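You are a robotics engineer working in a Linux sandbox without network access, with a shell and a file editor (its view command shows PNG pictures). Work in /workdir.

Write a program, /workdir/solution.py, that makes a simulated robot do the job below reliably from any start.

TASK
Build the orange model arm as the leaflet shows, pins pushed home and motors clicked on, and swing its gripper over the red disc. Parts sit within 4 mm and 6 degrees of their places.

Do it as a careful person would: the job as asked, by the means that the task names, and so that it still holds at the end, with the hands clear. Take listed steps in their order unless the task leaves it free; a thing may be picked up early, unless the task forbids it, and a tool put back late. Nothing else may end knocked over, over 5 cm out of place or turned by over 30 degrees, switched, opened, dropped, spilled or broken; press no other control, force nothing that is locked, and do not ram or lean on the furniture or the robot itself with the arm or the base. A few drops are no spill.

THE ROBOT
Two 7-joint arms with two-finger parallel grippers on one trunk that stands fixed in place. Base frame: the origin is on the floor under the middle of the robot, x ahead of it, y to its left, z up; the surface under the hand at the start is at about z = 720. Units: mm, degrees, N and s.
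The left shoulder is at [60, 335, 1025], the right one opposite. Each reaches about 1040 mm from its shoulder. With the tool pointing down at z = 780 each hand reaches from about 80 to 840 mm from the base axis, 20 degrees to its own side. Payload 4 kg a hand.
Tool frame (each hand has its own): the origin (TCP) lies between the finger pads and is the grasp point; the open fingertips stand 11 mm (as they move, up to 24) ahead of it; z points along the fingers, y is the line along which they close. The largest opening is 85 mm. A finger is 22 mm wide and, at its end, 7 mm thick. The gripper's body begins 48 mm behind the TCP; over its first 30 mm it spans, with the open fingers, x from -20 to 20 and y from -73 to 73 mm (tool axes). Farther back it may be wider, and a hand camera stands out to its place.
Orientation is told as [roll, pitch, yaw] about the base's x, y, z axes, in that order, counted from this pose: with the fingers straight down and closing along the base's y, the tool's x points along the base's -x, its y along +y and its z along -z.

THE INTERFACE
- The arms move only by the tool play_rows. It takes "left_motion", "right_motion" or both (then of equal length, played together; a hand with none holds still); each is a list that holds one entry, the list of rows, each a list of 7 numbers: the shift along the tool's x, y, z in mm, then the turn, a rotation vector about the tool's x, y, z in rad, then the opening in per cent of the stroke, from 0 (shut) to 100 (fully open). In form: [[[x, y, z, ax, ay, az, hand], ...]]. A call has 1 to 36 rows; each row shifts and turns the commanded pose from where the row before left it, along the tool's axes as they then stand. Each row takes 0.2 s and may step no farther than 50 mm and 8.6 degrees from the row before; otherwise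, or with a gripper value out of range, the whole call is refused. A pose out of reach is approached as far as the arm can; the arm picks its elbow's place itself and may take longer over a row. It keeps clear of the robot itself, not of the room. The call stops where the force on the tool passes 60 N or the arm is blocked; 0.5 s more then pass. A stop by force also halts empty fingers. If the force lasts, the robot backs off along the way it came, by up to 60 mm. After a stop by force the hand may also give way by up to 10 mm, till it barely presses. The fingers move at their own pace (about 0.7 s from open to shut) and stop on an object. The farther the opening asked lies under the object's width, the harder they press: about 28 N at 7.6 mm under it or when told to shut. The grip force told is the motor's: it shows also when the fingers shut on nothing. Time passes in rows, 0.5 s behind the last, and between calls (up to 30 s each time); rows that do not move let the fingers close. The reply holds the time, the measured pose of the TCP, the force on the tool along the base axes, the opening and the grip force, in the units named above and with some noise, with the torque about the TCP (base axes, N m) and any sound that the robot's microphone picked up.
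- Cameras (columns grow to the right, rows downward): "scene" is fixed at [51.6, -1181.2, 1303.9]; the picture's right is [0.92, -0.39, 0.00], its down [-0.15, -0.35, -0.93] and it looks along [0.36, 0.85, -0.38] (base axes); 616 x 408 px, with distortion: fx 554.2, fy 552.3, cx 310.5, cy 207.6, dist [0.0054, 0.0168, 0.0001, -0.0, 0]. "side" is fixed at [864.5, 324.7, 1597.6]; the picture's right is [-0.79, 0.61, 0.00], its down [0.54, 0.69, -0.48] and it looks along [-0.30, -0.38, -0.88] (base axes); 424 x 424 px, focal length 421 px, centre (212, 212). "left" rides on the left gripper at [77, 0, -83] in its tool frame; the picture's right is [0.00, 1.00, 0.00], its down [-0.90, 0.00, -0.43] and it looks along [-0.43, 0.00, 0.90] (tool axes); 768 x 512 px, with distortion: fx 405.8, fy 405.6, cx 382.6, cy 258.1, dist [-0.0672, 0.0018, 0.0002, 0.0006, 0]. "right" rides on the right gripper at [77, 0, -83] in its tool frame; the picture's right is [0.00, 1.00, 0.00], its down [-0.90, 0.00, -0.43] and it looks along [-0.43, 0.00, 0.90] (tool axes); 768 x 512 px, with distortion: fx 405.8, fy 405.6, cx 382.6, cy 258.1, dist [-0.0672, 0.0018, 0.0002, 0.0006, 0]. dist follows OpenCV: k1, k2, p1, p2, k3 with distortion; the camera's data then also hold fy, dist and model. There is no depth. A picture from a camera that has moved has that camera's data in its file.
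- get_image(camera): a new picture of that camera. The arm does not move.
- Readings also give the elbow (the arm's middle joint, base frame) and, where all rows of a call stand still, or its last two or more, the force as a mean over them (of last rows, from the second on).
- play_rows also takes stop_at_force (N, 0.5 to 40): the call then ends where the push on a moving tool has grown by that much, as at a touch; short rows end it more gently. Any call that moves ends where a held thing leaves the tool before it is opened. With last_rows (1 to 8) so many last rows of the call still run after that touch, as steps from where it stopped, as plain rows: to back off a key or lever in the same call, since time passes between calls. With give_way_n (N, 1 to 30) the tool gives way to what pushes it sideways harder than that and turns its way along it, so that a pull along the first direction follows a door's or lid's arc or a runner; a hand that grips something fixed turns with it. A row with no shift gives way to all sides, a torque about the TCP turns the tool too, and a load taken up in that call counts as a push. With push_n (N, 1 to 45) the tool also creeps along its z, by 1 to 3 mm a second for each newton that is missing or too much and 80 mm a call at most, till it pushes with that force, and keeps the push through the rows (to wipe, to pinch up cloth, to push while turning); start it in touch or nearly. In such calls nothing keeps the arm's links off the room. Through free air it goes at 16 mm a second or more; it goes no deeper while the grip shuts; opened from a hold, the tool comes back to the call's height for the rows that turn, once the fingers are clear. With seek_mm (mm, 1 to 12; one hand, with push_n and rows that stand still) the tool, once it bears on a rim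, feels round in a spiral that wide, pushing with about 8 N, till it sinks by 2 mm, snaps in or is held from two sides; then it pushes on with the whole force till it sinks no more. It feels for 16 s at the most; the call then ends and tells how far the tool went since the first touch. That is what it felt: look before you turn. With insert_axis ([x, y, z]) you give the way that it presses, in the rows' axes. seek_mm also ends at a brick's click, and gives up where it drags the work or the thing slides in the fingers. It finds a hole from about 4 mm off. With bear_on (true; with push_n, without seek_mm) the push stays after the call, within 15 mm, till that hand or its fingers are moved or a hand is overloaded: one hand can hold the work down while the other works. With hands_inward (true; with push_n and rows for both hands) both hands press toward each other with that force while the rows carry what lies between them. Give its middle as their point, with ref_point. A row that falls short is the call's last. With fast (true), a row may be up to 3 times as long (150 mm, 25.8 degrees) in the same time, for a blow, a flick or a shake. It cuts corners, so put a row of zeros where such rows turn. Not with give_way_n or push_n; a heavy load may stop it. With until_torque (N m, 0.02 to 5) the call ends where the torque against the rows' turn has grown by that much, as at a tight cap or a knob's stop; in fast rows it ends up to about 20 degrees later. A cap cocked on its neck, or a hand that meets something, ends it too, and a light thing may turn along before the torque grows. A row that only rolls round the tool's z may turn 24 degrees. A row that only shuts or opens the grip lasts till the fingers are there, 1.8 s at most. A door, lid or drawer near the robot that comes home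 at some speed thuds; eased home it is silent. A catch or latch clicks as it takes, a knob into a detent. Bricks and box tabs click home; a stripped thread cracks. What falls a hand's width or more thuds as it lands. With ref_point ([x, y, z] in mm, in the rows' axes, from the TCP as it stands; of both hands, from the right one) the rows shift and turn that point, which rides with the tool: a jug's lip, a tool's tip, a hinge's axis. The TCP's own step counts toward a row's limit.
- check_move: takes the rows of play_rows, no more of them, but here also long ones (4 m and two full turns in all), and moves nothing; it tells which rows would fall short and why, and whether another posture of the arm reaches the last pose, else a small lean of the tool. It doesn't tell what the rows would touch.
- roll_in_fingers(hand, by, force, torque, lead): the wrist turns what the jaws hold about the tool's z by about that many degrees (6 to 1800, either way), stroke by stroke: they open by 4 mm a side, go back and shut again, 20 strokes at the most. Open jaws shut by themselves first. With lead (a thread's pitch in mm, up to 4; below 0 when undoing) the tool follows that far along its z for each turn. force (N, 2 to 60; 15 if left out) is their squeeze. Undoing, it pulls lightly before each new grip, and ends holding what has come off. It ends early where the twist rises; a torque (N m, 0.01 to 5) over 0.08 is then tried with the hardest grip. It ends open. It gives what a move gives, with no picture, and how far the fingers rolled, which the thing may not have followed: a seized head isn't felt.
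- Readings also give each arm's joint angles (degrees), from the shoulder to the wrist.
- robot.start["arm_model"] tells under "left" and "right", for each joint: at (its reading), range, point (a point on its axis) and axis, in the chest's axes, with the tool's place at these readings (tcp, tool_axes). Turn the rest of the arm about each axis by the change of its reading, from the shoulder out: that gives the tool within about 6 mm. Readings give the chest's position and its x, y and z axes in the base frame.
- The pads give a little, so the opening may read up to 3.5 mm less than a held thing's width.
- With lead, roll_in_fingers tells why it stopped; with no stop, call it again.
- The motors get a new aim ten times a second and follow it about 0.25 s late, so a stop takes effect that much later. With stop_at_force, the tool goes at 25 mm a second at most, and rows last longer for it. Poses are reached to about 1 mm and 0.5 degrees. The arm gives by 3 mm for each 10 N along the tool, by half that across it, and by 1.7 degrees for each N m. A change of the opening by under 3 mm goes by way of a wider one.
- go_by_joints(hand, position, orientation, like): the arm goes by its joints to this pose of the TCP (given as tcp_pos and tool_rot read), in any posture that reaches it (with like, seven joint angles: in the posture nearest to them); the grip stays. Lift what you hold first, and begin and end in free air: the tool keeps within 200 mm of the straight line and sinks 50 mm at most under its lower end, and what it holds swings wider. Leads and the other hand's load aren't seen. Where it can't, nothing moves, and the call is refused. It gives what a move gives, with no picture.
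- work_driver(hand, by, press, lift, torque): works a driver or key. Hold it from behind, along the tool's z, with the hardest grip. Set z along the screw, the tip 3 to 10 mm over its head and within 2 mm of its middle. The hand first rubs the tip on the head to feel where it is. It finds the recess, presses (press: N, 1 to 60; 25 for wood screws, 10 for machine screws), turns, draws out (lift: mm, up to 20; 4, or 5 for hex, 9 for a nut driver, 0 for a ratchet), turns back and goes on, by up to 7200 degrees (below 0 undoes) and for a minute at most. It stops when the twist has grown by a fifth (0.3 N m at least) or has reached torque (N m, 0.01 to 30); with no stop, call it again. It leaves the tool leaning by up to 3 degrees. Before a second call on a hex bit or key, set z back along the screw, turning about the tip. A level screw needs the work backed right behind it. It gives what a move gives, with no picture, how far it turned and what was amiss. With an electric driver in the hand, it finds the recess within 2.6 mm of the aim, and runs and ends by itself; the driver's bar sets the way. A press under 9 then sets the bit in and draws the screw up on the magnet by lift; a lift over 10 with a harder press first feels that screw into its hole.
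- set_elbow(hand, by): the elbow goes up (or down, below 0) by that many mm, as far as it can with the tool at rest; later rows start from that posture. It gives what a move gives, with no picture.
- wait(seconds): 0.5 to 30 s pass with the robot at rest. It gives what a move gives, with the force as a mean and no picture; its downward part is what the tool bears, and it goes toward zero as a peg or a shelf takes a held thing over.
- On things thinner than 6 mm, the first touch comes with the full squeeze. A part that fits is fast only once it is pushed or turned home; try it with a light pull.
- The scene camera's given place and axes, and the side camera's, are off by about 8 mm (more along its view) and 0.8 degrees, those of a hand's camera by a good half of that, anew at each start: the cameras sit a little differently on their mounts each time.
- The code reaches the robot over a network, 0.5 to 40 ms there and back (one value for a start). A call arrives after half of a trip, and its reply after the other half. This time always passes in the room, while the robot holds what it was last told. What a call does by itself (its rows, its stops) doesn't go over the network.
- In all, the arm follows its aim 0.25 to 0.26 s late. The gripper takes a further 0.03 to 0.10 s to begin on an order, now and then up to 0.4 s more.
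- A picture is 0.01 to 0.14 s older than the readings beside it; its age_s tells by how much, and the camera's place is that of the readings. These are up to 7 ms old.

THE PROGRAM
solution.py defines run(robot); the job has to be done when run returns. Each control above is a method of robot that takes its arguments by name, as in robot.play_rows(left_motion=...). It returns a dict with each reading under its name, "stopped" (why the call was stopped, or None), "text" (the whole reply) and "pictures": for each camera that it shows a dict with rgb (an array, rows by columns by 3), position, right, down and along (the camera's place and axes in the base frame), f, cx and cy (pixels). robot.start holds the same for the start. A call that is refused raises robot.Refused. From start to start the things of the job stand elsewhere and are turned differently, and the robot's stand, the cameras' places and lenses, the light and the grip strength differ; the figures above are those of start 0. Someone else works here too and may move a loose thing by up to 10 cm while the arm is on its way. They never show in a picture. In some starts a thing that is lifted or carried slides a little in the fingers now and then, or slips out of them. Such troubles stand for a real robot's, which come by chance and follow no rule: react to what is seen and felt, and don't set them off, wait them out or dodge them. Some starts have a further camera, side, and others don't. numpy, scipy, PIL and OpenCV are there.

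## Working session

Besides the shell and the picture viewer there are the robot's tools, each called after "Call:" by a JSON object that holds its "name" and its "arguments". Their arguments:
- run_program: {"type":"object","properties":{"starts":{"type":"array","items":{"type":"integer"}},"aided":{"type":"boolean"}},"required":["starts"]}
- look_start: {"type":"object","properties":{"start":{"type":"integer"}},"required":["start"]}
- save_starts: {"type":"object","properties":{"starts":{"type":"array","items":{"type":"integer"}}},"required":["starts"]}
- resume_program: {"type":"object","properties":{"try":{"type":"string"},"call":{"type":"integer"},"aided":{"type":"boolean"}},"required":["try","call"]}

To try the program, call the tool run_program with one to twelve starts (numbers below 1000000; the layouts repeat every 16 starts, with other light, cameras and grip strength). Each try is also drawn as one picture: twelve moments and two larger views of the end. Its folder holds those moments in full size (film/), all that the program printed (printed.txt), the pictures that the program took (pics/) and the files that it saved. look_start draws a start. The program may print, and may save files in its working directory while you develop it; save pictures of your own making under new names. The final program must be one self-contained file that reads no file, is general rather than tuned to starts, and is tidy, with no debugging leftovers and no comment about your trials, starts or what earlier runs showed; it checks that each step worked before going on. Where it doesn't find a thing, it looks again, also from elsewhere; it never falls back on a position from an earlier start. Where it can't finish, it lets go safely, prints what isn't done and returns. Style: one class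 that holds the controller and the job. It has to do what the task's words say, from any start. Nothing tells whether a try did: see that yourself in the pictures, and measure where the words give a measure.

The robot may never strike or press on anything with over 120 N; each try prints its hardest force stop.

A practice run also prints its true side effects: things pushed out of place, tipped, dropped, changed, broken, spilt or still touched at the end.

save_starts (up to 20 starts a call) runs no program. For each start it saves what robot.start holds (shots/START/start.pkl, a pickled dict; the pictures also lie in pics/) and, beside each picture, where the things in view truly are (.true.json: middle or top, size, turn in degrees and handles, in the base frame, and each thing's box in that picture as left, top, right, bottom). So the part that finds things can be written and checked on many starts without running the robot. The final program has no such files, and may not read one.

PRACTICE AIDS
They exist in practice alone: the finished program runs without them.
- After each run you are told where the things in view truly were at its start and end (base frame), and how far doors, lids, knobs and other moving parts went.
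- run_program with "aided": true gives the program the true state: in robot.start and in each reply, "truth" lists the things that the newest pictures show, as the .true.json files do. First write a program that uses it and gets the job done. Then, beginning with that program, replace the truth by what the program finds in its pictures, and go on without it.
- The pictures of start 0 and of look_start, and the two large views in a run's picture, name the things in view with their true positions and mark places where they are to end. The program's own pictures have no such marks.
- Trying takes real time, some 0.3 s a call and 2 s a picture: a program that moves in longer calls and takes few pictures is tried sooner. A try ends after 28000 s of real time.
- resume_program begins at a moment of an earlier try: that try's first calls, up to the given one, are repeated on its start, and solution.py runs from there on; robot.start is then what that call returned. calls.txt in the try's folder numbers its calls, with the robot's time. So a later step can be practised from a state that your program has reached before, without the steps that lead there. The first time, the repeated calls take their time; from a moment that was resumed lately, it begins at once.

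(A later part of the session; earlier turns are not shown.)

```bash
cd /workdir && cat src/g_*.py
```

```text
# ---------------------------------------------------------------- the job

OTHER = {"left": "right", "right": "left"}
OPEN = 85.0
HOVER = 70.0
ASIDE = -25.0
FIXTURES = ("plate", "stand", "leaflet")
FOUND = 0.5
BENCH = np.array([(-340, -240), (500, 300)])  # corners of this workplace in the plate's axes

# How sure a pose is before a fit: mm along and degrees about three axes.
RESTING = (15, 15, 0.03, 0.03, 0.03, 12)
LEANING = (8, 8, 8, 10, 10, 10)
GRIPPED = (3, 0.3, 3, 1, 6, 1)
SEATED = (1, 1, 0.5, 1, 1, 3)
SWUNG = (3, 3, 1, 1.5, 1.5, 3)


class Stuck(Exception):
    """The job cannot go on."""


def cheapest(costs, judge, bound=np.inf):
    """The best option below the bound, where judge(k) makes option k with a cost of at least costs[k], or None."""
    best = None
    for k in np.argsort(costs):
        if costs[k] >= bound:
            break
        option = judge(k)
        if option and option.cost < bound:
            best, bound = option, option.cost
    return best


def grid(xs, ys, zs):
    return np.stack(np.meshgrid(xs, ys, zs), -1).reshape(-1, 3).astype(float)


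def backed(T, distance):
    """A tool pose drawn back along the fingers."""
    return T @ shift(z=-distance)


class Builder:
    """Finds the parts of the model arm, puts them together as the leaflet shows, and swings the arm over the disc."""

    def __init__(self, robot):
        self.robot, self.reading = robot, robot.start
        self.kit = make_kit()
        self.arms = {hand: measure_arm(robot.start, hand) for hand in SIDE}
        self.aim = {hand: self.tool(hand) for hand in SIDE}
        self.opening = dict.fromkeys(SIDE, OPEN)
        self.mounts = {hand: inverse(self.aim[hand]) @ told_pose(robot.start["pictures"][hand]) for hand in SIDE}
        self.table = 720.0
        self.unknown_height = 265.0
        self.places = {}
        self.held = {}
        self.missing = {}
        self.built = []
        self.unfastened = set()
        self.recent = []
        self.shunned = []
        self.clicks = 0

    # ------------------------------------------------------------ moving

    def tool(self, hand):
        return from_angles(self.reading[hand + "_tcp_pos"], self.reading[hand + "_tool_rot"])

    def width(self, hand):
        return float(np.clip(self.reading[hand + "_grip_width"], 0, OPEN))

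    def holder(self, name):
        return next((hand for hand, load in self.held.items() if load.name == name), None)

    def rows(self, hand, poses):
        chain = [self.aim[hand], *poses]
        return {hand + "_motion": [[[*map(float, to_step(inverse(a) @ b)), 100 * self.opening[hand] / OPEN]
                                    for a, b in zip(chain, poses)]]}

    def play(self, hand, poses, **options):
        """Runs the tool through the poses. False if it was stopped, fell short or lost its load."""
        for first in range(0, len(poses), 36):
            self.reading = self.robot.play_rows(**self.rows(hand, poses[first:first + 36]), **options)
            self.clicks += sum("heard" in line and ("snap" in line or "click" in line)
                               for line in self.reading["text"].splitlines())
            through = not self.reading["stopped"] and "out of reach" not in self.reading["text"]
            self.aim[hand] = poses[first:first + 36][-1] if through and "push_n" not in options else self.tool(hand)
            if hand in self.held and not through and self.width(hand) < self.held[hand].width - 5:
                self.reading = self.robot.wait(seconds=0.7)
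            for each in [each for each in self.held if self.width(each) < 2.5]:
                name = self.held.pop(each).name
                print(f"The {name} slipped out of the fingers.")
                self.missing[name], through = np.r_[self.tool(each)[:2, 3], self.table], False
            if not through:
                return False
        return True

    @staticmethod
    def line(A, B, pace=40.0, long_way=False):
        distance, degrees = apart(A, B)
        count = max(distance / pace, (360 - degrees if long_way else degrees) / 7, 1)
        while True:
            poses = between(A, B, int(np.ceil(count)), long_way)
            if max(apart(a, b)[1] for a, b in zip([A, *poses], poses)) < 8.3:
                return list(poses)
            count *= 1.15

    def move(self, hand, T, pace=20.0, **options):
        return self.play(hand, self.line(self.aim[hand], T, pace), **options)

    def set_fingers(self, hand, opening):
        if abs(opening - self.opening[hand]) > 0.5:
            self.opening[hand] = float(opening)
            self.play(hand, [self.aim[hand]] * 2)

    def creep(self, hand, T, way, stages):
        """Comes up to T along a way, correcting at each stage what friction in the joints has left over."""
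        for count, back in enumerate((*stages, 0, 0, 0)):
            now = self.tool(hand)
            error = T[:3, 3] - now[:3, 3]
            if count > len(stages) and np.linalg.norm(np.cross(error, way)) < 0.45 and abs(error @ way) < 1:
                break
            self.aim[hand] = now
            if not self.move(hand, shift(*(-way * back)) @ T, 10, stop_at_force=6):
                return False
        return True

    def strain(self, hand, poses):
        """What it costs the arm to hold each pose: tilt, joints near their limits, reaching across. inf: out of reach."""
        arm, poses = self.arms[hand], np.asarray(poses)
        flat = poses.reshape(-1, 4, 4)
        cost = np.full(len(flat), np.inf)
        wrist = flat[:, :3, 3] - arm.hand * flat[:, :3, 2]
        tilt, across = angle(flat[:, :3, 2], -Z), -arm.side * wrist[:, 1]
        near = (np.linalg.norm(wrist - arm.shoulder, axis=1) < arm.upper + arm.fore) & (tilt < 125) & (across < 260)
        if near.any():
            bent = postures(arm, flat[near])
            room = (bent.room - abs(np.degrees(SWIVELS) - 25) / 15).max(1)
            room = np.minimum(room, arm.limits[6, 1] - abs(bent.joints[:, USUAL, 6]))
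            cost[near] = np.where(room > 3, (tilt[near] / 35) ** 2 + ramp(room, 15, 3) * 3
                                  + ramp(across[near], -150, 260) * 1.5, np.inf)
        return cost.reshape(poses.shape[:-2])

    def scenery(self, *but):
        """Shape and pose of every known thing."""
        poses = {**self.places, **{load.name: self.tool(hand) @ inverse(load.pose) for hand, load in self.held.items()}}
        return [(self.kit[name].form, T) for name, T in poses.items() if name not in but]

    def obstacles(self, *but):
        """Points on every thing that lies about, and fences where the neighbours' work begins."""
        clouds = [placed(self.kit[name], T) for name, T in self.places.items() if name not in but]
        for xs in ((-420, -440), (500, 520, 560, 600)) if "plate" in self.places else ():
            fence = apply(self.places["plate"], grid(xs, np.arange(-100, 400, 15), np.arange(10, 101, 15)))
            clouds.append(SimpleNamespace(**extent(fence)))
        return clouds

    def height(self, form, T):
        return (form.points @ T[2, :3]).min() + T[2, 3] - self.table - self.unknown_height

    def bodies(self, hand, T):
        """The hand, and its load if it has one, each with its pose when the tool is at T."""
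        loads = [self.held[hand]] if hand in self.held else []
        return [(hand_body(2 * round(self.width(hand) / 2)), T)] + [(self.kit[load.name], T @ inverse(load.pose))
                                                                    for load in loads]

    def clearance(self, hand, T, clouds, limit):
        """How far the hand and its load would stay from the clouds and the table."""
        for body, P in self.bodies(hand, T):
            limit = least_gap(body.form, P, clouds, min(limit, self.height(body.form, P)))
        return limit

    def leg_maker(self, hand, start, goal, margin):
        """A function that gives the poses from A to B if the arm reaches them and keeps the margin, or else None."""
        arm, other = self.arms[hand], OTHER[hand]
        clouds = self.obstacles() + [placed(body, T) for body, T in self.bodies(other, self.tool(other))]
        ends = [(T, min(8, self.clearance(hand, T, clouds, 10) - 1.5)) for T in (start, goal)]
        least = min(1, postures(arm, start).room.max() - 1)

        def clear(T):
            need = min(margin, *(room + margin / 50 * (np.linalg.norm((T - end)[:2, 3]) + apart(T, end)[1])
                                 for end, room in ends))
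            return self.clearance(hand, T, clouds, need + 1) > need

        def leg(A, B):
            for long_way in (False, True):
                poses = self.line(A, B, 16 + margin, long_way)
                bent = postures(arm, [A] + poses)
                if bent.room.max(1).min() >= least and abs(np.diff(bent.joints[:, USUAL, 6])).max() < 200:
                    return poses if all(clear(T) for first in (2, 0, 1, 3) for T in poses[::-1][first::4]) else None

        return leg

    def routes(self, hand, start, goal):
        """Ways from start to goal that keep clear of things: straight; up, across and down; or by random detours."""
        def joined(corners):
            legs = []
            for A, B in zip(corners, corners[1:]):
                legs.append(leg(A, B) if max(apart(A, B)) > 0.01 else [])
                if legs[-1] is None:
                    return []
            return [[T for poses in legs for T in poses + poses[-1:]]]

        leg = self.leg_maker(hand, start, goal, 22)
        yield from joined([start, goal])
        for lift in (0, 30, 60, 100, 150, 210):
            top = max(start[2, 3], goal[2, 3]) + lift
            yield from joined([start, *(shift(z=top - T[2, 3]) @ T for T in (start, goal)), goal])
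        random, trees = np.random.default_rng(len(self.shunned)), ([[start]], [[goal]])
        for margin in (22, 14, 9, 9):
            leg = self.leg_maker(hand, start, goal, margin)
            for side in 50 * (0, 1):
                chain, far = trees[side][random.integers(len(trees[side]))], trees[1 - side]
                inward = unit((self.arms[hand].shoulder - chain[-1][:3, 3]) * (1, 1, 0))
                way = random.uniform(30, 130) * (0.4 * inward + 0.4 * Z + random.normal(0, 0.5, 3))
                turned = between(chain[-1], far[0][0], 8, random.random() < 0.2)[random.integers(8)]
                T = pose(chain[-1][:3, 3] + way, (turned if random.random() < 0.4 else chain[-1])[:3, :3])
                if leg(chain[-1], T):
                    trees[side].append(chain + [T])
                    for rest in [far[0], far[-1], min(far, key=lambda each: sum(apart(each[-1], T)))][:len(far)]:
                        if leg(T, rest[-1]):
                            corners = (chain + [T] + rest[::-1])[::1 - 2 * side]
                            for k in range(len(corners) - 2, 0, -1):
                                if leg(corners[k - 1], corners[k + 1]):
                                    del corners[k]
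                            yield from joined(corners)

    def reachable(self, hand, poses):
        try:
            reply = self.robot.check_move(**self.rows(hand, poses[::-(len(poses) // 34 + 1)][::-1]))
        except self.robot.Refused:
            return False
        return not reply.get(hand + " hand would fall short")

    def travel(self, hand, goal):
        """Takes the hand through free air to the goal. False if it doesn't get there or loses its load."""
        if apart(self.aim[hand], self.tool(hand))[0] > 3:
            self.aim[hand] = self.tool(hand)
        for poses in itertools.islice(self.routes(hand, self.aim[hand], goal), 8):
            if not poses or self.reachable(hand, poses):
                return self.play(hand, poses) and apart(self.tool(hand), goal)[0] < 8
        self.shunned.append((hand, goal))
        return False

    def park(self, hand):
        goal = from_angles((370, 450 * SIDE[hand], self.table + 290), (0, 0, 70 * SIDE[hand]))
        return apart(self.tool(hand), goal)[0] < 30 or self.travel(hand, goal)
```

```bash
cd /workdir && cat src/h_*.py src/i_*.py
```

```text
    # ------------------------------------------------------------ seeing

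    def view_of(self, hand, picture):
        view, other = make_view(picture), OTHER[hand]
        view.hand, view.tool, view.camera = hand, self.tool(hand), self.tool(hand) @ self.mounts[hand]
        view.screens = [(shape(hand_shape(round(self.width(hand))).solids[:8]), view.tool, 0.5),
                        (hand_shape(round(self.width(other))), self.tool(other), 1.5)]
        return view

    def look(self, hand):
        """A new picture. The last few are kept until the model is touched again."""
        self.recent = self.recent[-5:] + [self.view_of(hand, self.robot.get_image(camera=hand)["pictures"][hand])]
        return self.recent[-1]

    def look_at(self, target, distance, unlike=(), hands=tuple(SIDE), slants=(10, 30), ways=range(0, 360, 30), name=None):
        """A picture of a spot, from a free place that differs from the views given: a list of one view, or of none."""
        eyes = [turn(Z, way) @ turn(Y, slant) @ shift(z=distance) for slant in slants for way in ways]
        poses = np.array([pose(target) @ eye @ turn(X, 180) @ roll @ inverse(CAMERA) for eye in eyes for roll in ROUND[::2]])
        hands = [hand for hand in hands if hand not in self.held]
        clouds, spots, form = self.obstacles(), target + grid(*[(-12, 12)] * 2, (0, 15)), hand_shape(round(OPEN))
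        costs = [np.zeros(0)]
        for hand in hands:
            cost = self.strain(hand, poses) + np.array([np.dot(apart(self.aim[hand], T), (1 / 400, 1 / 120)) for T in poses])
            for view in unlike:
                cost += 4 * ramp(angle((poses @ CAMERA)[:, :3, 3] - target, view.camera[:3, 3] - target), 45, 10)
                cost += 3 * (view.hand == hand) * ramp(np.array([apart(view.tool, T)[1] for T in poses]), 90, 20)
            costs.append(cost)
        costs = np.concatenate(costs)

        def judge(k):
            hand, T = hands[k // len(poses)], poses[k % len(poses)]
            eye = SimpleNamespace(screens=[], camera=T @ CAMERA)
            if min(least_gap(form, T, clouds, 26), self.height(form, T)) > 25:
                return SimpleNamespace(k=k, hand=hand, pose=T,
                                       cost=costs[k] + 8 * covered(eye, spots, self.scenery(name, "plate")).mean())

        for _ in range(3):
            best = cheapest(costs, judge)
            if best is None:
                break
            if self.park(OTHER[best.hand]) and self.travel(best.hand, best.pose):
                self.set_fingers(best.hand, OPEN)
                return [self.look(best.hand)]
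            costs[best.k] = np.inf
        return []

    def middle(self, name, T=None):
        return apply(self.places[name] if T is None else T, self.kit[name].form.middle)

    def refine(self, name, views, T, spread, reaches=(6, 4, 2.5, 2, 2), axes=None):
        """Fits a thing to the views from pose T; the spread is along the room's axes, or those given."""
        thing, others = self.kit[name], self.scenery(name)
        frame = inverse(T) @ (pose(self.middle(name, T)) if axes is None else axes)
        views = best_views(views, apply(T, thing.cloud[::len(thing.cloud) // 20]))
        T = fit(views, thing.form, T, spread, others, reaches, frame)
        score, share = rate(views, thing, T, others)
        return SimpleNamespace(pose=T, score=score, share=share)

    def overlaps(self, name, T):
        """Whether a thing at T would lie deep in the table or in another known thing."""
        cloud = apply(T, self.kit[name].cloud[::5])
        return cloud[:, 2].min() < self.table - 3 or any(gap(form, P, cloud, 0) < -3.5 for form, P in self.scenery(name))

    def settle_on(self, name, views, T):
        """The best fit near T: lying flat, or else leaning on something."""
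        best = self.refine(name, views, T, RESTING, (8, 5, 3, 2, 2))
        if 0.15 < best.score < 0.8 and name not in FIXTURES:
            if least_gap(self.kit[name].form, best.pose, self.obstacles(name), 6) < 6:
                leaning = self.refine(name, views, best.pose, LEANING, (12, 10, 8, 6, 4, 2.5, 2, 2))
                if leaning.score > best.score + 0.05:
                    return leaning
        return best

    def search(self, name, views, rests, effort=1):
        """Looks for a thing in the views, lying on the table or the plate in one of the rests."""
        thing = self.kit[name]
        shrink = 4 if thing.form.radius > 100 else 2
        pitch = 2.0 * shrink
        spots = grid(np.arange(340, 1050 if name == "leaflet" else 980, pitch), np.arange(-750, 700, pitch), [self.table])
        if "plate" in self.places and name != "plate":
            x, y, _ = apply(inverse(self.places["plate"]), spots).T
            spots[:, 2] += 10 * ((abs(x - 70) < 125) & (abs(y) < 60))
            spots = spots[(x > BENCH[0, 0] - 60) & (x < BENCH[1, 0]) & (y > BENCH[0, 1])]
        best = SimpleNamespace(pose=None, score=0.0, share=0.0)
        for rest in rests if views else ():
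            rest = shift(*-apply(rest, thing.form.middle)[:2]) @ rest
            radius = np.linalg.norm(apply(rest, thing.form.points)[:, :2], axis=1).max()
            repeats = sum(angle(twin[:3, :3] @ rest[2, :3], rest[2, :3]) < 1 for twin in thing.twins)
            yaws = np.arange(0, 360 / repeats, min(15, np.degrees(1.5 * pitch / radius)))
            if name in FIXTURES:
                yaws = yaws[abs((yaws - heading(X if name == "leaflet" else -Y) + 180) % 360 - 180) < 25]
            for T in match(views, thing, [turn(Z, yaw) @ rest for yaw in yaws], spots, shrink, self.scenery(name), effort):
                found = self.settle_on(name, views, T)
                if found.score > best.score and found.share > 0.45 and not self.overlaps(name, found.pose):
                    best = found
                if best.score > (0.75 if len(rests) == 1 else 0.82):
                    return best
        return self.polish(name, views, best) if best.score > 0.3 else best

    def polish(self, name, views, found):
        """Starts a fit anew from a little to each side, in case it has caught on a neighbouring edge."""
        along = unit(found.pose[:3, np.argmax(self.kit[name].form.reach * (abs(found.pose[2, :3]) < 0.7))] * (1, 1, 0))
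        nudged = [self.refine(name, views, shift(*(5 * sign * way)) @ found.pose, RESTING, (4, 3, 2, 2))
                  for way in (along, np.cross(Z, along)) for sign in (1, -1)]
        return max([found] + nudged, key=lambda each: each.score)

    def recognise(self, name, views, effort=1):
        """The best pose of a part in the views: lying as usual, in the rack if it is a pin, or in any other way."""
        rests, options = self.kit[name].rests, []
        for slot in RACK if "pin" in name else ():
            found = self.refine(name, views, self.places["stand"] @ slot, (3, 3, 1, 4, 4, 4))
            if found.score > FOUND and not any(
                    other != name and self.kit[other] is self.kit[name] and misfit(self.kit[name], T, found.pose) < 10
                    for other, T in self.places.items()):
                return found
        options.append(self.search(name, views, rests[:1], effort))
        if options[0].score < 0.68 and effort > 1:
            options.append(self.search(name, views, rests[1:], effort))
        return max(options, key=lambda found: found.score)

    def find(self, name):
        """Looks for a missing part from ever new places: around where it was last, then all over the bench."""
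        near, views = self.missing[name], []
        tour = sorted(apply(self.places["plate"], grid((-230, 70, 370), (-110, 130), [0])),
                      key=lambda spot: np.linalg.norm(spot - near))
        for target in [near, near] + 2 * tour:
            self.unknown_height = 60.0
            views = views[-4:] + self.look_at(target, 380, views[-4:])
            if STEP[name].parent in ("plate", *self.built) and self.seen_at_seat(STEP[name]):
                break
            found = self.recognise(name, views[-2:], 2)
            if found.score > 0.35:
                views += self.look_at(self.middle(name, found.pose), 270, views[-2:], slants=(15, 35))
                found = max(self.settle_on(name, views[-3:], found.pose), self.recognise(name, views[-3:], 2),
                            key=lambda each: each.score)
            if found.score > FOUND and found.share > 0.9:
                self.places[name] = found.pose
                break
        else:
            raise Stuck(f"the {name} was not found")
        self.unknown_height = 0.0
        del self.missing[name]
        self.check_around(views[-3:], name)

    def lose(self, name):
        """Notes that a part is not where it was thought to be, and so is nothing that stood on it."""
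        for each in [each.name for each in STEPS if each.parent == name and each.name in self.built]:
            self.lose(each)
        self.missing[name] = np.r_[self.middle(name)[:2], self.table]
        self.built = [each for each in self.built if each != name]
        self.unfastened.discard(name)
        del self.places[name]

    def check_around(self, views, but):
        """Follows the loose parts that the views show well, and notes those that are gone."""
        for name in [name for name in self.places if name not in (but, *FIXTURES, *self.built)]:
            score, share = rate(views, self.kit[name], self.places[name], self.scenery(name))
            if share > 0.8 and score < 0.3:
                found = self.refine(name, views, self.places[name], RESTING, (10, 6, 4, 2.5, 2))
                if found.score > FOUND:
                    self.places[name] = found.pose
                elif found.score < 0.3:
                    self.lose(name)

    def gauge(self, views, names, reaches, seen=None):
        """Fits the mounts of both cameras, the table's height and the named things to the views."""
        for reach in reaches:
            things = [(self.kit[name].form, self.places[name]) for name in names]
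            self.mounts, poses, rise = calibrate(views, things, self.mounts, reach, seen)
            self.places.update(zip(names, poses))
            self.table, seen = self.table + rise, None
            for view in views:
                view.camera = view.tool @ self.mounts[view.hand]

    def find_fixture(self, name, views, target, distance, **aspect):
        """Finds the plate, the stand or the leaflet in the last views, taking more of them if need be."""
        for count in range(6):
            found = [self.search(name, [view], self.kit[name].rests, 2) for view in views[-1 if count else 0:]]
            if any(each.score > 0.4 for each in found):
                self.places[name] = max(found, key=lambda each: each.score).pose
                return views
            views = views + self.look_at(target + 150 * Y * (0, 1, -1)[count % 3], distance, views, **aspect)
        raise Stuck(f"the {name} was not found")

    def tour(self):
        """Finds the plate and the leaflet, then takes pictures of the plate from all sides and of the whole bench."""
        views = [self.view_of(hand, self.robot.start["pictures"][hand]) for hand in SIDE]
        views = self.find_fixture("plate", views, np.array([620, 0, self.table]), 480)
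        centre, gauges = self.middle("plate"), []
        views += self.find_fixture("leaflet", [], np.array([880, centre[1], self.table + 100]), 540,
                                   hands=["right"], slants=(45, 55), ways=(165, 180, 195))
        self.unknown_height = 120.0
        for hand, x in (("right", 760), ("right", 450), ("right", None), ("left", None), ("left", 450), ("left", 760)):
            if x:
                views += self.look_at(np.array([x, centre[1] + 300 * SIDE[hand], self.table]), 400, [], [hand], (10, 25, 40))
            else:
                for _ in range(3):
                    gauges += self.look_at(centre, 320, gauges, [hand], (15, 30))
        return views, gauges

    def survey(self, views, gauges):
        """Gauges both hand cameras on the plate, finds every part, and gauges the cameras again on them all."""
        seen = [self.refine("plate", [view], self.places["plate"], (15, 15, 15, 1.5, 1.5, 3),
                            (24, 16, 10, 6, 4, 2.5, 2)).pose for view in gauges]
        self.gauge(gauges, ["plate"], (2, 4, 3, 2), seen)
        views = views + gauges
        for view in views:
            view.camera = view.tool @ self.mounts[view.hand]
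        self.places["leaflet"] = self.refine("leaflet", views, self.places["leaflet"], RESTING, (14, 9, 6, 4, 2.5)).pose
        self.places["leaflet"][2, 3] = self.table
        stand = self.refine("stand", views, self.places["plate"] @ shift(-220, -15), RESTING)
        if stand.score > 0.35:
            self.places["stand"] = stand.pose
        else:
            self.find_fixture("stand", views, stand.pose[:3, 3], 330)
        self.gauge(views, ["plate", "stand"], (4, 2.5))
        for effort, least in ((1, 0.62), (3, FOUND)):
            for name in [name for name in self.kit if name not in self.places]:
                found = self.recognise(name, views, effort)
                if found.score > least:
                    self.places[name] = found.pose
            self.gauge(views, [name for name in self.places if name != "leaflet"], (2.5, 2))
        self.missing = {name: self.middle("plate") for name in self.kit if name not in self.places}
        self.unknown_height = 0.0

    # ------------------------------------------------------------ planning

    def seat(self, step):
        """Where a part belongs. The arm is built swung aside, so that it stands clear of the disc."""
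        if step.name == "turret" and step.name not in self.built:
            return pose(self.places[step.parent][:3, 3], self.places["plate"][:3, :3]) @ step.seat @ turn(Z, ASIDE)
        return self.places[step.parent] @ step.seat

    def berth(self, step):
        """Where the hand leaves a part: in its seat, or standing proud of it where the fingers need the room."""
        return self.seat(step) @ shift(*(-step.proud * step.way))

    def stance(self, grip, T, cost, clouds, own, path):
        """Checks a tool pose at a part: room for the shut hand along the path, and for the open one to come or go."""
        shut, room = hand_shape(round(grip.width)), 8.0
        if self.height(shut, T) < 2:
            return None
        for offset in path:
            room = least_gap(shut, shift(*offset) @ T, clouds, room)
            if room < 1.5:
                return None
        best = None
        for spare, extra in zip(grip.spares, (0, 0.2, 0.5)):
            opening, free = min(OPEN, grip.width + spare), room
            for back in (0, 10, 22, 45, HOVER):
                if free >= 1.5:
                    free = least_gap(hand_shape(round(opening)), backed(T, back), clouds + [own], free)
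            total = cost + extra + 3 * ramp(free, 8, 1.5)
            if free >= 1.5 and (best is None or total < best.cost):
                best = SimpleNamespace(grip=grip, pose=T, opening=opening, cost=total)
            if free == room:
                break
        return best

    def stances(self, hand, name, P, grips, path=(np.zeros(3),), clouds=None):
        """For a part at pose P: a floor for the cost of each grip, and a function that gives a grip's best stance."""
        thing = self.kit[name]
        clouds, own = self.obstacles(name) if clouds is None else clouds, placed(thing, P)
        poses = P @ thing.twins @ np.array([grip.pose for grip in grips])[:, None]
        costs = self.strain(hand, poses)

        def judge(g, k):
            T = poses[g, k]
            ends = [backed(T, HOVER), shift(*path[-1]) @ T]
            if any(each == hand and max(apart(end, bad)) < 25 for each, bad in self.shunned for end in ends):
                return None
            stance = self.stance(grips[g], T, costs[g, k], clouds, own, path)
            if stance and self.strain(hand, ends).max() < np.inf:
                stance.twin = thing.twins[k]
                return stance

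        return costs.min(1), functools.lru_cache(None)(lambda g: cheapest(costs[g], functools.partial(judge, g)))

    def way_in(self, step, P):
        """The shifts by which a part stands off its seat on its way in."""
        return [-back * (P[:3, :3] @ step.way) for back in (0, 8, 18, step.depth + 5, step.depth + 30)]

    @staticmethod
    def shortlist(grips, stances, count):
        """The best few stances, each costed with its grip."""
        floors, best = stances
        floors, found = floors + [grip.cost for grip in grips], []
        for g in np.argsort(floors):
            if np.isinf(floors[g]) or len(found) == count:
                break
            found += [SimpleNamespace(**{**vars(stance), "cost": stance.cost + grips[g].cost})
                      for stance in [best(g)] if stance]
        return found

    def meeting(self, name, giver, given, taken):
        """Where in the air two hands can both hold a part by these tool poses in its axes."""
        apart_axis = aligned(unit(given[:3, 2] - taken[:3, 2]), -SIDE[giver] * Y)
        centred = shift(*-(given[:3, 3] + taken[:3, 3]) / 2)
        poses = np.array([pose(spot) @ turn(Z, yaw) @ turn(Y, pitch) @ apart_axis @ centred
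                          for spot in grid((480, 600), (-80, 80), self.table + np.array((150, 300)))
                          for yaw in (-25, 0, 25) for pitch in range(0, 360, 15)])
        costs = (self.strain(giver, poses @ given) + self.strain(OTHER[giver], poses @ taken)
                 + (poses[:, 2, 3] - self.table) / 300)
        clouds, form = self.obstacles(name), hand_shape(50)

        def judge(k):
            P = poses[k]
            ends = {giver: P @ given, OTHER[giver]: P @ taken}
            bodies = [(self.kit[name].form, P)] + [(form, backed(T, back)) for T in ends.values() for back in (0, HOVER)]
            if (all(min(self.height(body, T), least_gap(body, T, clouds, 31)) > 30 for body, T in bodies)
                    and all(self.strain(hand, backed(T, HOVER)) < np.inf for hand, T in ends.items())):
                return SimpleNamespace(pose=P, cost=costs[k])

        return cheapest(costs, judge)

    def plan_passing(self, name, giver, picks, puts, bound):
        """The best hand-over that leads from one of the picks to one of the other hand's puts."""
        thing = self.kit[name]
        triples = [(pick, put, twin @ put.grip.pose) for pick in picks for put in puts
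                   for twin in thing.twins[::2 if thing.is_round else 1]]
        spreads = np.array([angle(pick.grip.pose[:3, 2], taken[:3, 2]) for pick, _, taken in triples])
        costs = np.array([pick.cost + put.cost for pick, put, _ in triples]) + np.where(
            spreads > 55, 3 + (spreads / 90) ** 2, np.inf)

        def judge(k):
            pick, put, taken = triples[k]
            given, opening, room = pick.grip.pose, min(OPEN, put.grip.width + 16), 8.0
            for giving, taking, backs in ((pick.grip.width, opening, ((0, 0), (0, 15), (0, 40))),
                                          (min(OPEN, pick.grip.width + 12), put.grip.width, ((0, 0), (15, 0), (40, 0)))):
                for giver_back, taker_back in backs:
                    room = gap(hand_shape(round(taking)), inverse(backed(given, giver_back)) @ backed(taken, taker_back),
                               hand_body(2 * round(giving / 2)).cloud, room)
                    if room < 3:
                        return None
            meeting = self.meeting(name, giver, given, taken)
            return meeting and SimpleNamespace(
                hand=giver, pick=pick, taken=hold(taken, put.grip.width), opening=opening,
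                meeting=meeting.pose, cost=costs[k] + 2 * ramp(room, 8, 3) + max(meeting.cost - 6, 0) / 4)

        return cheapest(costs, judge, bound)

    def plan(self, name, P, path, grips):
        """How to take a lying part so that it can be brought to pose P: by one hand, or by way of the other."""
        squared, best = [hold(grip.square, grip.width, grip.cost) for grip in grips], None
        picks = {hand: self.stances(hand, name, self.places[name], grips) for hand in SIDE}
        puts = {hand: self.stances(hand, name, P, squared, path) for hand in SIDE}
        for hand in SIDE:
            def judge(g):
                pick = picks[hand][1](g)
                put = pick and puts[hand][1](g)
                return put and SimpleNamespace(hand=hand, pick=pick, cost=grips[g].cost + pick.cost + put.cost)

            floors = picks[hand][0] + puts[hand][0] + [grip.cost for grip in grips]
            best = cheapest(floors, judge, best.cost if best else np.inf) or best
        for hand in SIDE if grips is self.kit[name].grips and (best is None or best.cost > 8) else ():
            best = self.plan_passing(name, hand, self.shortlist(grips, picks[hand], 25),
                                     self.shortlist(grips, puts[OTHER[hand]], 25), best.cost - 2 if best else np.inf) or best
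        return best

    def free_spots(self, name):
        """Poses on the bench, the best first, where a part would lie well clear of the edges and of everything else."""
        thing, plate = self.kit[name], self.places["plate"]
        others = cKDTree(np.vstack([cloud.points[::3, :2] for cloud in self.obstacles(name)]))
        spots = apply(plate, grid(np.arange(-280, 441, 30), np.arange(-190, 171, 30), [0]))
        spots = spots[(spots[:, 0] > 400) & (spots[:, 0] < 750)]
        beside_model = np.linalg.norm(spots - plate[:3, 3], axis=1)
        poses, costs = [], []
        for order, rest in enumerate(thing.rests):
            for yaw in range(0, 1 if thing.is_round and abs(rest[2, 2]) > 0.99 else 360, 45):
                T = turn(Z, yaw) @ shift(*-apply(rest, thing.form.middle)[:2]) @ rest
                points = spots[:, None] + apply(T, thing.cloud[::len(thing.cloud) // 60])
                flat = apply(inverse(plate), points)[..., :2]
                room = np.minimum(others.query(points[..., :2])[0],
                                  np.minimum(flat - BENCH[0], BENCH[1] - flat).min(-1) - 25).min(1)
                cost = abs(beside_model - 220) / 8 - np.minimum(room, 65) + 15 * min(order, 2)
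                for k in [k for k in np.argsort(cost) if room[k] > 15][:5]:
                    poses.append(pose(spots[k]) @ T)
                    costs.append(cost[k])
        return [poses[k] for k in np.argsort(costs)]

    def loose_near(self, form, poses, within, *but):
        """The loose parts, the nearest first, that lie so near to a shape at any of the poses."""
        gaps = {name: min(gap(form, P, placed(self.kit[name], T).points, within) for P in poses)
                for name, T in self.places.items() if name not in (*FIXTURES, *self.built, *but)}
        return sorted((name for name in gaps if gaps[name] < within), key=gaps.get)
```

```bash
cd /workdir && cat src/j_*.py src/k_*.py
```

```text
    # ------------------------------------------------------------ handling

    def let_go(self, hand, opening):
        """Opens the fingers, leaves the load where it is, and draws back."""
        load = self.held.pop(hand, None)
        if load:
            self.places[load.name] = self.tool(hand) @ inverse(load.pose)
        self.set_fingers(hand, opening)
        self.move(hand, backed(self.aim[hand], 25), 9)
        self.move(hand, backed(self.aim[hand], HOVER - 25))

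    def clasp(self, hand, name, T, grip):
        """Goes from hovering to tool pose T and shuts the fingers. False if they don't close on the part."""
        if self.creep(hand, T, T[:3, 2], (22, 6)):
            opening = self.opening[hand]
            self.set_fingers(hand, 0)
            if abs(self.width(hand) - grip.width) < 5:
                self.held[hand] = SimpleNamespace(name=name, **vars(hold(grip.square, grip.width)))
                return True
            self.set_fingers(hand, opening)
        self.let_go(hand, self.opening[hand])
        return False

    def take(self, hand, name, pick):
        """Picks up a lying part, after a last look at it."""
        self.park(OTHER[hand])
        self.set_fingers(hand, pick.opening)
        if not self.travel(hand, backed(pick.pose, HOVER)):
            return False
        view, before = self.look(hand), self.places[name]
        found = self.refine(name, [view], before, RESTING, (8, 5, 3, 2, 2))
        if found.score < FOUND:
            self.lose(name)
            return False
        self.places[name] = found.pose
        self.check_around([view], name)
        if self.missing or misfit(self.kit[name], before, found.pose) > 4:
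            return False
        if not self.clasp(hand, name, found.pose @ inverse(before) @ pick.pose, pick.grip):
            self.lose(name)
            return False
        P, step, lift = self.places.pop(name), STEP[name], 25 * Z
        if step.parent in ("plate", *self.built) and self.off_seat(step, P)[1] < 6:
            lift = -(self.seat(step)[:3, :3] @ step.way) * (step.depth + 15)
        return self.move(hand, shift(*lift) @ self.aim[hand], 9)

    def follow_load(self, hand, view):
        """Measures how a part sits in the fingers, also after it has slid. False if the view doesn't show it."""
        load = self.held[hand]
        thing, tool = self.kit[load.name], self.tool(hand)
        T = tool @ inverse(load.pose)
        found = self.refine(load.name, [view], T, GRIPPED, (8, 5, 3, 2, 2), tool)
        if found.score < 0.65:
            turns = [tool @ turn(Y, degrees) @ inverse(load.pose) for degrees in (0, *range(-72, 73, 6))]
            spots = grid(np.arange(-24, 25, 2), [0], np.arange(-10, 31, 2)) @ tool[:3, :3].T
            for P in match([view], thing, turns, spots, 4, self.scenery(load.name)):
                found = max(found, self.refine(load.name, [view], P, GRIPPED, (5, 3, 2, 2), tool),
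                            key=lambda each: each.score - min(misfit(thing, T, each.pose) / 100, 0.1))
        if found.score > 0.4:
            load.pose = inverse(found.pose) @ tool
        return found.score > 0.4

    def pass_over(self, giver, passing):
        """Hands the load to the other hand."""
        taker, load = OTHER[giver], self.held[giver]
        self.set_fingers(taker, passing.opening)
        if not (self.park(taker) and self.travel(giver, passing.meeting @ load.pose)):
            return False
        planned = load.pose
        self.follow_load(giver, self.look(giver))
        if misfit(self.kit[load.name], inverse(planned), inverse(load.pose)) > 3:
            return False
        if not self.travel(taker, backed(self.tool(giver) @ inverse(load.pose) @ passing.taken.pose, HOVER)):
            return False
        found = self.refine(load.name, [self.look(taker)], self.tool(giver) @ inverse(load.pose), (2, 2, 2, 1, 1, 1))
        if giver not in self.held or not self.clasp(taker, load.name, found.pose @ passing.taken.pose, passing.taken):
            return False
        self.held.pop(giver, None)
        self.let_go(giver, min(OPEN, load.width + 12))
        return self.park(giver)

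    def bring(self, name, P, path):
        """One move toward holding a part so that it can be put at pose P. Gives hand and stance once it can."""
        hand, grips = self.holder(name), self.kit[name].grips
        if hand is None:
            plan = self.plan(name, P, path, grips) or self.plan(name, P, path, leaning(grips))
            if plan is None:
                return self.move_aside(name) if self.best_stance(name, P, grips, path) else self.make_room(name, P)
            if not self.take(plan.hand, name, plan.pick):
                return None
            hand = plan.hand
        load = self.held[hand]
        put = self.stances(hand, name, P, [load], path)[1](0)
        if put is None or put.cost > 7:
            puts = self.shortlist(grips, self.stances(OTHER[hand], name, P, grips, path), 25)
            passing = self.plan_passing(name, hand, [SimpleNamespace(grip=load, cost=0)], puts,
                                        put.cost - 2 if put else np.inf)
            if passing:
                self.pass_over(hand, passing)
                return None
        if put is None:
            self.lay_down(hand)
        return put and (hand, put)

    def lay_down(self, hand):
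        """Lays the load on a free patch of the table, in whichever way this grip allows."""
        load = self.held[hand]
        thing, path = self.kit[load.name], [back * Z for back in (0, 10, 30)]
        for P in self.free_spots(load.name):
            put = self.stances(hand, load.name, P, [load], path)[1](0)
            if put and put.cost < 7 and self.park(OTHER[hand]) and self.travel(hand, shift(z=30) @ put.pose):
                self.follow_load(hand, self.look(hand))
                drop = self.height(thing.form, self.tool(hand) @ inverse(load.pose))
                self.move(hand, shift(z=-drop - 1) @ self.tool(hand), 5, stop_at_force=4)
                self.let_go(hand, put.opening)
                if load.name in self.places:
                    found = self.settle_on(load.name, [self.look(hand)], P @ put.twin)
                    self.places[load.name] = found.pose
                    if found.score < FOUND:
                        self.lose(load.name)
            if hand not in self.held:
                return
        raise Stuck(f"there is no room to lay down the {load.name}")

    def best_stance(self, name, P, grips, path=(np.zeros(3),)):
        """The hand and the stance that suit a part at pose P best, or None."""
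        options = [(hand, stance) for hand in SIDE
                   for stance in self.shortlist(grips, self.stances(hand, name, P, grips, path), 8)]
        return min(options, key=lambda entry: entry[1].cost, default=None)

    def move_aside(self, name, tried=()):
        """Takes a loose part by any grip and lays it on a free patch."""
        grips, P = self.kit[name].grips, self.places[name]
        option = self.best_stance(name, P, grips) or self.best_stance(name, P, leaning(grips))
        if option is None:
            self.make_room(name, P, tried)
        elif self.take(option[0], name, option[1]):
            self.lay_down(option[0])

    def make_room(self, name, P, tried=()):
        """Moves the loose part aside that lies nearest to a part's pose P."""
        near = self.loose_near(self.kit[name].form, [P], 100, name, *tried)
        if not near:
            raise Stuck(f"there is no room for the hand at the {name}")
        self.move_aside(near[0], (name, *tried))

    # ------------------------------------------------------------ putting together

    def follow(self, name, spread=SEATED):
        """Measures a built part anew; whatever stands on it goes along. False if the recent views don't show it."""
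        found = self.refine(name, self.recent, self.places[name], spread, (8, 5, 3, 2, 2))
        if found.score > 0.4 and found.share > 0.3:
            self.shift_built(name, found.pose @ inverse(self.places[name]))
        return found.score > 0.4

    def shift_built(self, name, change):
        self.places[name] = change @ self.places[name]
        for each in STEPS:
            if each.parent == name and each.name in self.built:
                self.shift_built(each.name, change)

    def follow_chain(self, name, spread=SEATED):
        """Measures a built part and all that it stands on, from the plate up."""
        if name != "plate":
            self.follow_chain(STEP[name].parent, spread)
            self.follow(name, spread)

    def off_seat(self, step, T):
        """How far a part at T stands out of its seat and beside it (mm), and how far it is turned from it (degrees)."""
        thing, own = self.kit[step.name], inverse(self.seat(step)) @ T
        out = -own[:3, 3] @ step.way
        turned = (angle(own[:3, 2], Z) if thing.is_round or step.name == "turret"
                  else min(apart(own, twin)[1] for twin in thing.twins))
        return out, np.linalg.norm(own[:3, 3] + out * step.way), turned

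    def seen_at_seat(self, step):
        """Whether the recent views show a part at its seat. It counts as built if it sits there, as loose if it sticks."""
        best = SimpleNamespace(score=0.0)
        for out in np.arange(0, step.depth + 5, 6):
            P = self.berth(step) @ shift(*(-out * step.way))
            found = self.refine(step.name, self.recent, P, (1.5, 1.5, 1.5, 2, 2, 3), (8, 5, 3, 2, 2))
            best = found if found.score > best.score + 0.03 else best
            if best.score > 0.65:
                break
        if best.score > FOUND:
            self.places[step.name] = best.pose
            out, beside, turned = self.off_seat(step, best.pose)
            if out < (17 if step.proud else 6 if step.clicks else 3.5) and beside < 6 and turned < 12:
                self.built.append(step.name)
                if step.proud or step.clicks:
                    self.unfastened.add(step.name)
        return best.score > FOUND

    def check_seat(self, step):
        """Measures a part that was left at its seat, from further sides if there is any doubt."""
        for count in range(3):
            if count:
                self.look_at(self.middle(step.name, self.seat(step)), 240, self.recent, slants=(35, 55), name=step.name)
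            if step.parent != "plate":
                self.follow(step.parent)
            seen = self.seen_at_seat(step)
            if step.name in self.built or seen and count:
                return
        self.lose(step.name)

    def insert(self, step, hand, put):
        """Brings the held part before its seat, lines it up by eye, and pushes it in by feel."""
        load, P = self.held[hand], self.berth(step)
        if not (self.park(OTHER[hand]) and self.travel(hand, shift(*self.way_in(step, P)[-1]) @ put.pose)):
            return
        if not self.follow_load(hand, self.look(hand)):
            return self.lay_down(hand)
        if step.parent != "plate":
            self.follow(step.parent)
        P = self.berth(step)
        T, way = P @ put.twin @ load.pose, P[:3, :3] @ step.way
        if np.dot(apart(T, put.pose), (1, 1)) > 10:
            return

        def short():
            return (T[:3, 3] - self.tool(hand)[:3, 3]) @ way

        clicks, self.recent = self.clicks, []
        self.creep(hand, shift(*(-way * (step.depth + 2))) @ T, way, (8, 3))
        if hand in self.held:
            self.move(hand, shift(*(way * (0 if step.proud else 1.5))) @ T, 4, stop_at_force=step.force)
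        if hand in self.held and (short() > 2.5 or step.clicks and self.clicks == clicks):
            self.play(hand, [self.aim[hand]] * 3, push_n=14 if step.clicks else 8, seek_mm=4,
                      insert_axis=[float(v) for v in way @ self.aim[hand][:3, :3]])
        if hand not in self.held:
            return
        if short() > max(2.5, step.depth - 12):
            self.move(hand, shift(*(-way * (step.depth + 20))) @ T, 6)
            return
        self.let_go(hand, put.opening)
        self.look(hand)
        self.check_seat(step)
        if step.clicks and self.clicks > clicks:
            self.unfastened.discard(step.name)

    def approach(self, name, grips, path=(np.zeros(3),)):
        """Brings a hand to one of the tool poses at a built part, after a last look. Gives the hand, or None."""
        P = self.seat(STEP[name]) if STEP[name].proud else self.places[name]
        option = self.best_stance(name, P, grips, path)
        if option is None:
            return self.make_room(name, P)
        hand, stance = option
        self.park(OTHER[hand])
        self.set_fingers(hand, stance.opening)
        if not self.travel(hand, backed(stance.pose, HOVER)):
            return None
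        anchor = STEP[name].parent if STEP[name].proud else name
        before = self.places[anchor]
        self.look(hand)
        self.follow(anchor)
        T, self.recent = self.places[anchor] @ inverse(before) @ stance.pose, []
        if self.creep(hand, T, T[:3, 2], (22, 6)):
            return hand
        self.let_go(hand, stance.opening)

    def squeeze(self, step):
        """Pushes a pin in with one finger, then shuts the fingers across its head and the far side of the joint."""
        way = self.seat(step)[:3, :3] @ step.way
        grips = [hold(shift(z=-1) @ aligned(Y, Z) @ turn(Z, roll) @ shift(z=bite - fingertip(74)), 74, cost, (0,))
                 for roll in (0, 180) for bite, cost in ((7, 0), (3, 1))]
        hand = self.approach(step.name, grips, [0 * way, 9 * way, 21 * way])
        if hand:
            start = self.aim[hand]
            self.move(hand, shift(*(21 * way)) @ start, 4, stop_at_force=3)
            self.move(hand, backed(shift(*(8.6 * way)) @ start, fingertip(49) - fingertip(74)), 6)
            self.set_fingers(hand, 0)
            if 44 < self.width(hand) < 49.5:
                self.unfastened.remove(step.name)
                self.places[step.name] = self.seat(step)
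            self.let_go(hand, 68)
            self.look(hand)
            self.follow_chain(step.name)

    def press(self, step):
        """Presses a motor down with the shut fingertips till it clicks on."""
        hand = self.approach(step.name, [hold(shift(z=34) @ turn(Y, 180 + lean) @ shift(z=-fingertip(0)), 0, 0, (0,))
                                         for lean in (0, -15, 15)])
        if hand:
            self.move(hand, shift(z=-22) @ self.aim[hand], 3, stop_at_force=20)
            self.unfastened.remove(step.name)
            self.let_go(hand, 0)
            self.look(hand)
            self.follow_chain(step.name)

    def swing_left(self):
        """By how many degrees the arm has yet to swing for its gripper to hang over the middle of the disc."""
        axis = self.middle("pedestal")
        return (heading(self.middle("disc") - axis) - heading(self.middle("gripper") - axis) + 180) % 360 - 180

    def swing(self):
        """Leads the end of the forearm round the pedestal, loosely between the fingers."""
        grips = [hold(shift(155, 0, 13) @ turn(Y, 180 + lean) @ turn(Z, roll) @ shift(z=5 - fingertip(36)), 36)
                 for lean in (0, -15, 15) for roll in (0, 180)]
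        hand = self.approach("forearm", grips)
        if hand:
            axis, degrees, start = pose(self.middle("pedestal")), self.swing_left(), self.aim[hand]
            self.set_fingers(hand, 35)
            parts = np.linspace(0, degrees + 0.6 * np.sign(degrees), int(abs(degrees) / 1.5) + 2)[1:]
            self.play(hand, [axis @ turn(Z, part) @ inverse(axis) @ start for part in parts], stop_at_force=8)
            done = heading(self.tool(hand)[:3, 3] - axis[:3, 3]) - heading(start[:3, 3] - axis[:3, 3])
            self.shift_built("turret", axis @ turn(Z, done) @ inverse(axis))
            self.let_go(hand, 56)
            self.look(hand)
            self.follow("forearm", SWUNG)
            self.follow("gripper")

    # ------------------------------------------------------------ the steps

    def open_steps(self):
        return [step for step in STEPS if step.name not in self.built or step.name in self.unfastened]

    def assemble(self, step):
        """One move toward having this step of the leaflet done."""
        for hand in [hand for hand, load in self.held.items() if load.name != step.name]:
            return self.lay_down(hand)
        if step.name in self.unfastened:
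            return self.squeeze(step) if step.proud else self.press(step)
        P = self.berth(step)
        path = self.way_in(step, P)
        if not self.held:
            for name in self.missing:
                return self.find(name)
            for name in self.loose_near(self.kit[step.name].form, [shift(*each) @ P for each in path], 4, step.name):
                return self.move_aside(name)
        ready = self.bring(step.name, P, path)
        if ready:
            self.insert(step, *ready)

    def build(self):
        """Works through the steps that are still open, in the leaflet's order."""
        tries = dict.fromkeys(STEP, 0)
        while self.open_steps():
            step = self.open_steps()[0]
            tries[step.name] += 1
            if tries[step.name] > 12:
                raise Stuck(f"the {step.name} would not go on")
            self.assemble(step)
            if step not in self.open_steps():
                self.shunned = []

    def swing_over(self):
        for _ in range(5):
            if abs(self.swing_left()) < 0.6:
                return
            for hand in list(self.held):
                self.lay_down(hand)
            self.swing()

    def inspect(self):
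        """Looks at the model from three sides, measures every part anew, and reopens the steps that have come undone."""
        views = []
        for _ in range(3):
            views += self.look_at(self.middle("plate") + 110 * Z, 300, views, slants=(45, 60))
        for step in STEPS:
            if step.name in self.built:
                seen = self.follow(step.name, SWUNG)
                out, beside, turned = self.off_seat(step, self.places[step.name])
                if not seen or out > 3 or beside > 4 or turned > 6:
                    print(f"The {step.name} needs a closer look.")

    def run(self):
        try:
            self.survey(*self.tour())
            for _ in range(3):
                self.build()
                self.swing_over()
                self.inspect()
                if not self.open_steps() and abs(self.swing_left()) < 1:
                    print("The arm is built, and its gripper hangs over the disc.")
                    break
        except Stuck as reason:
            print(f"Stopped: {reason}.")
        for hand in SIDE:
            self.park(hand)
```

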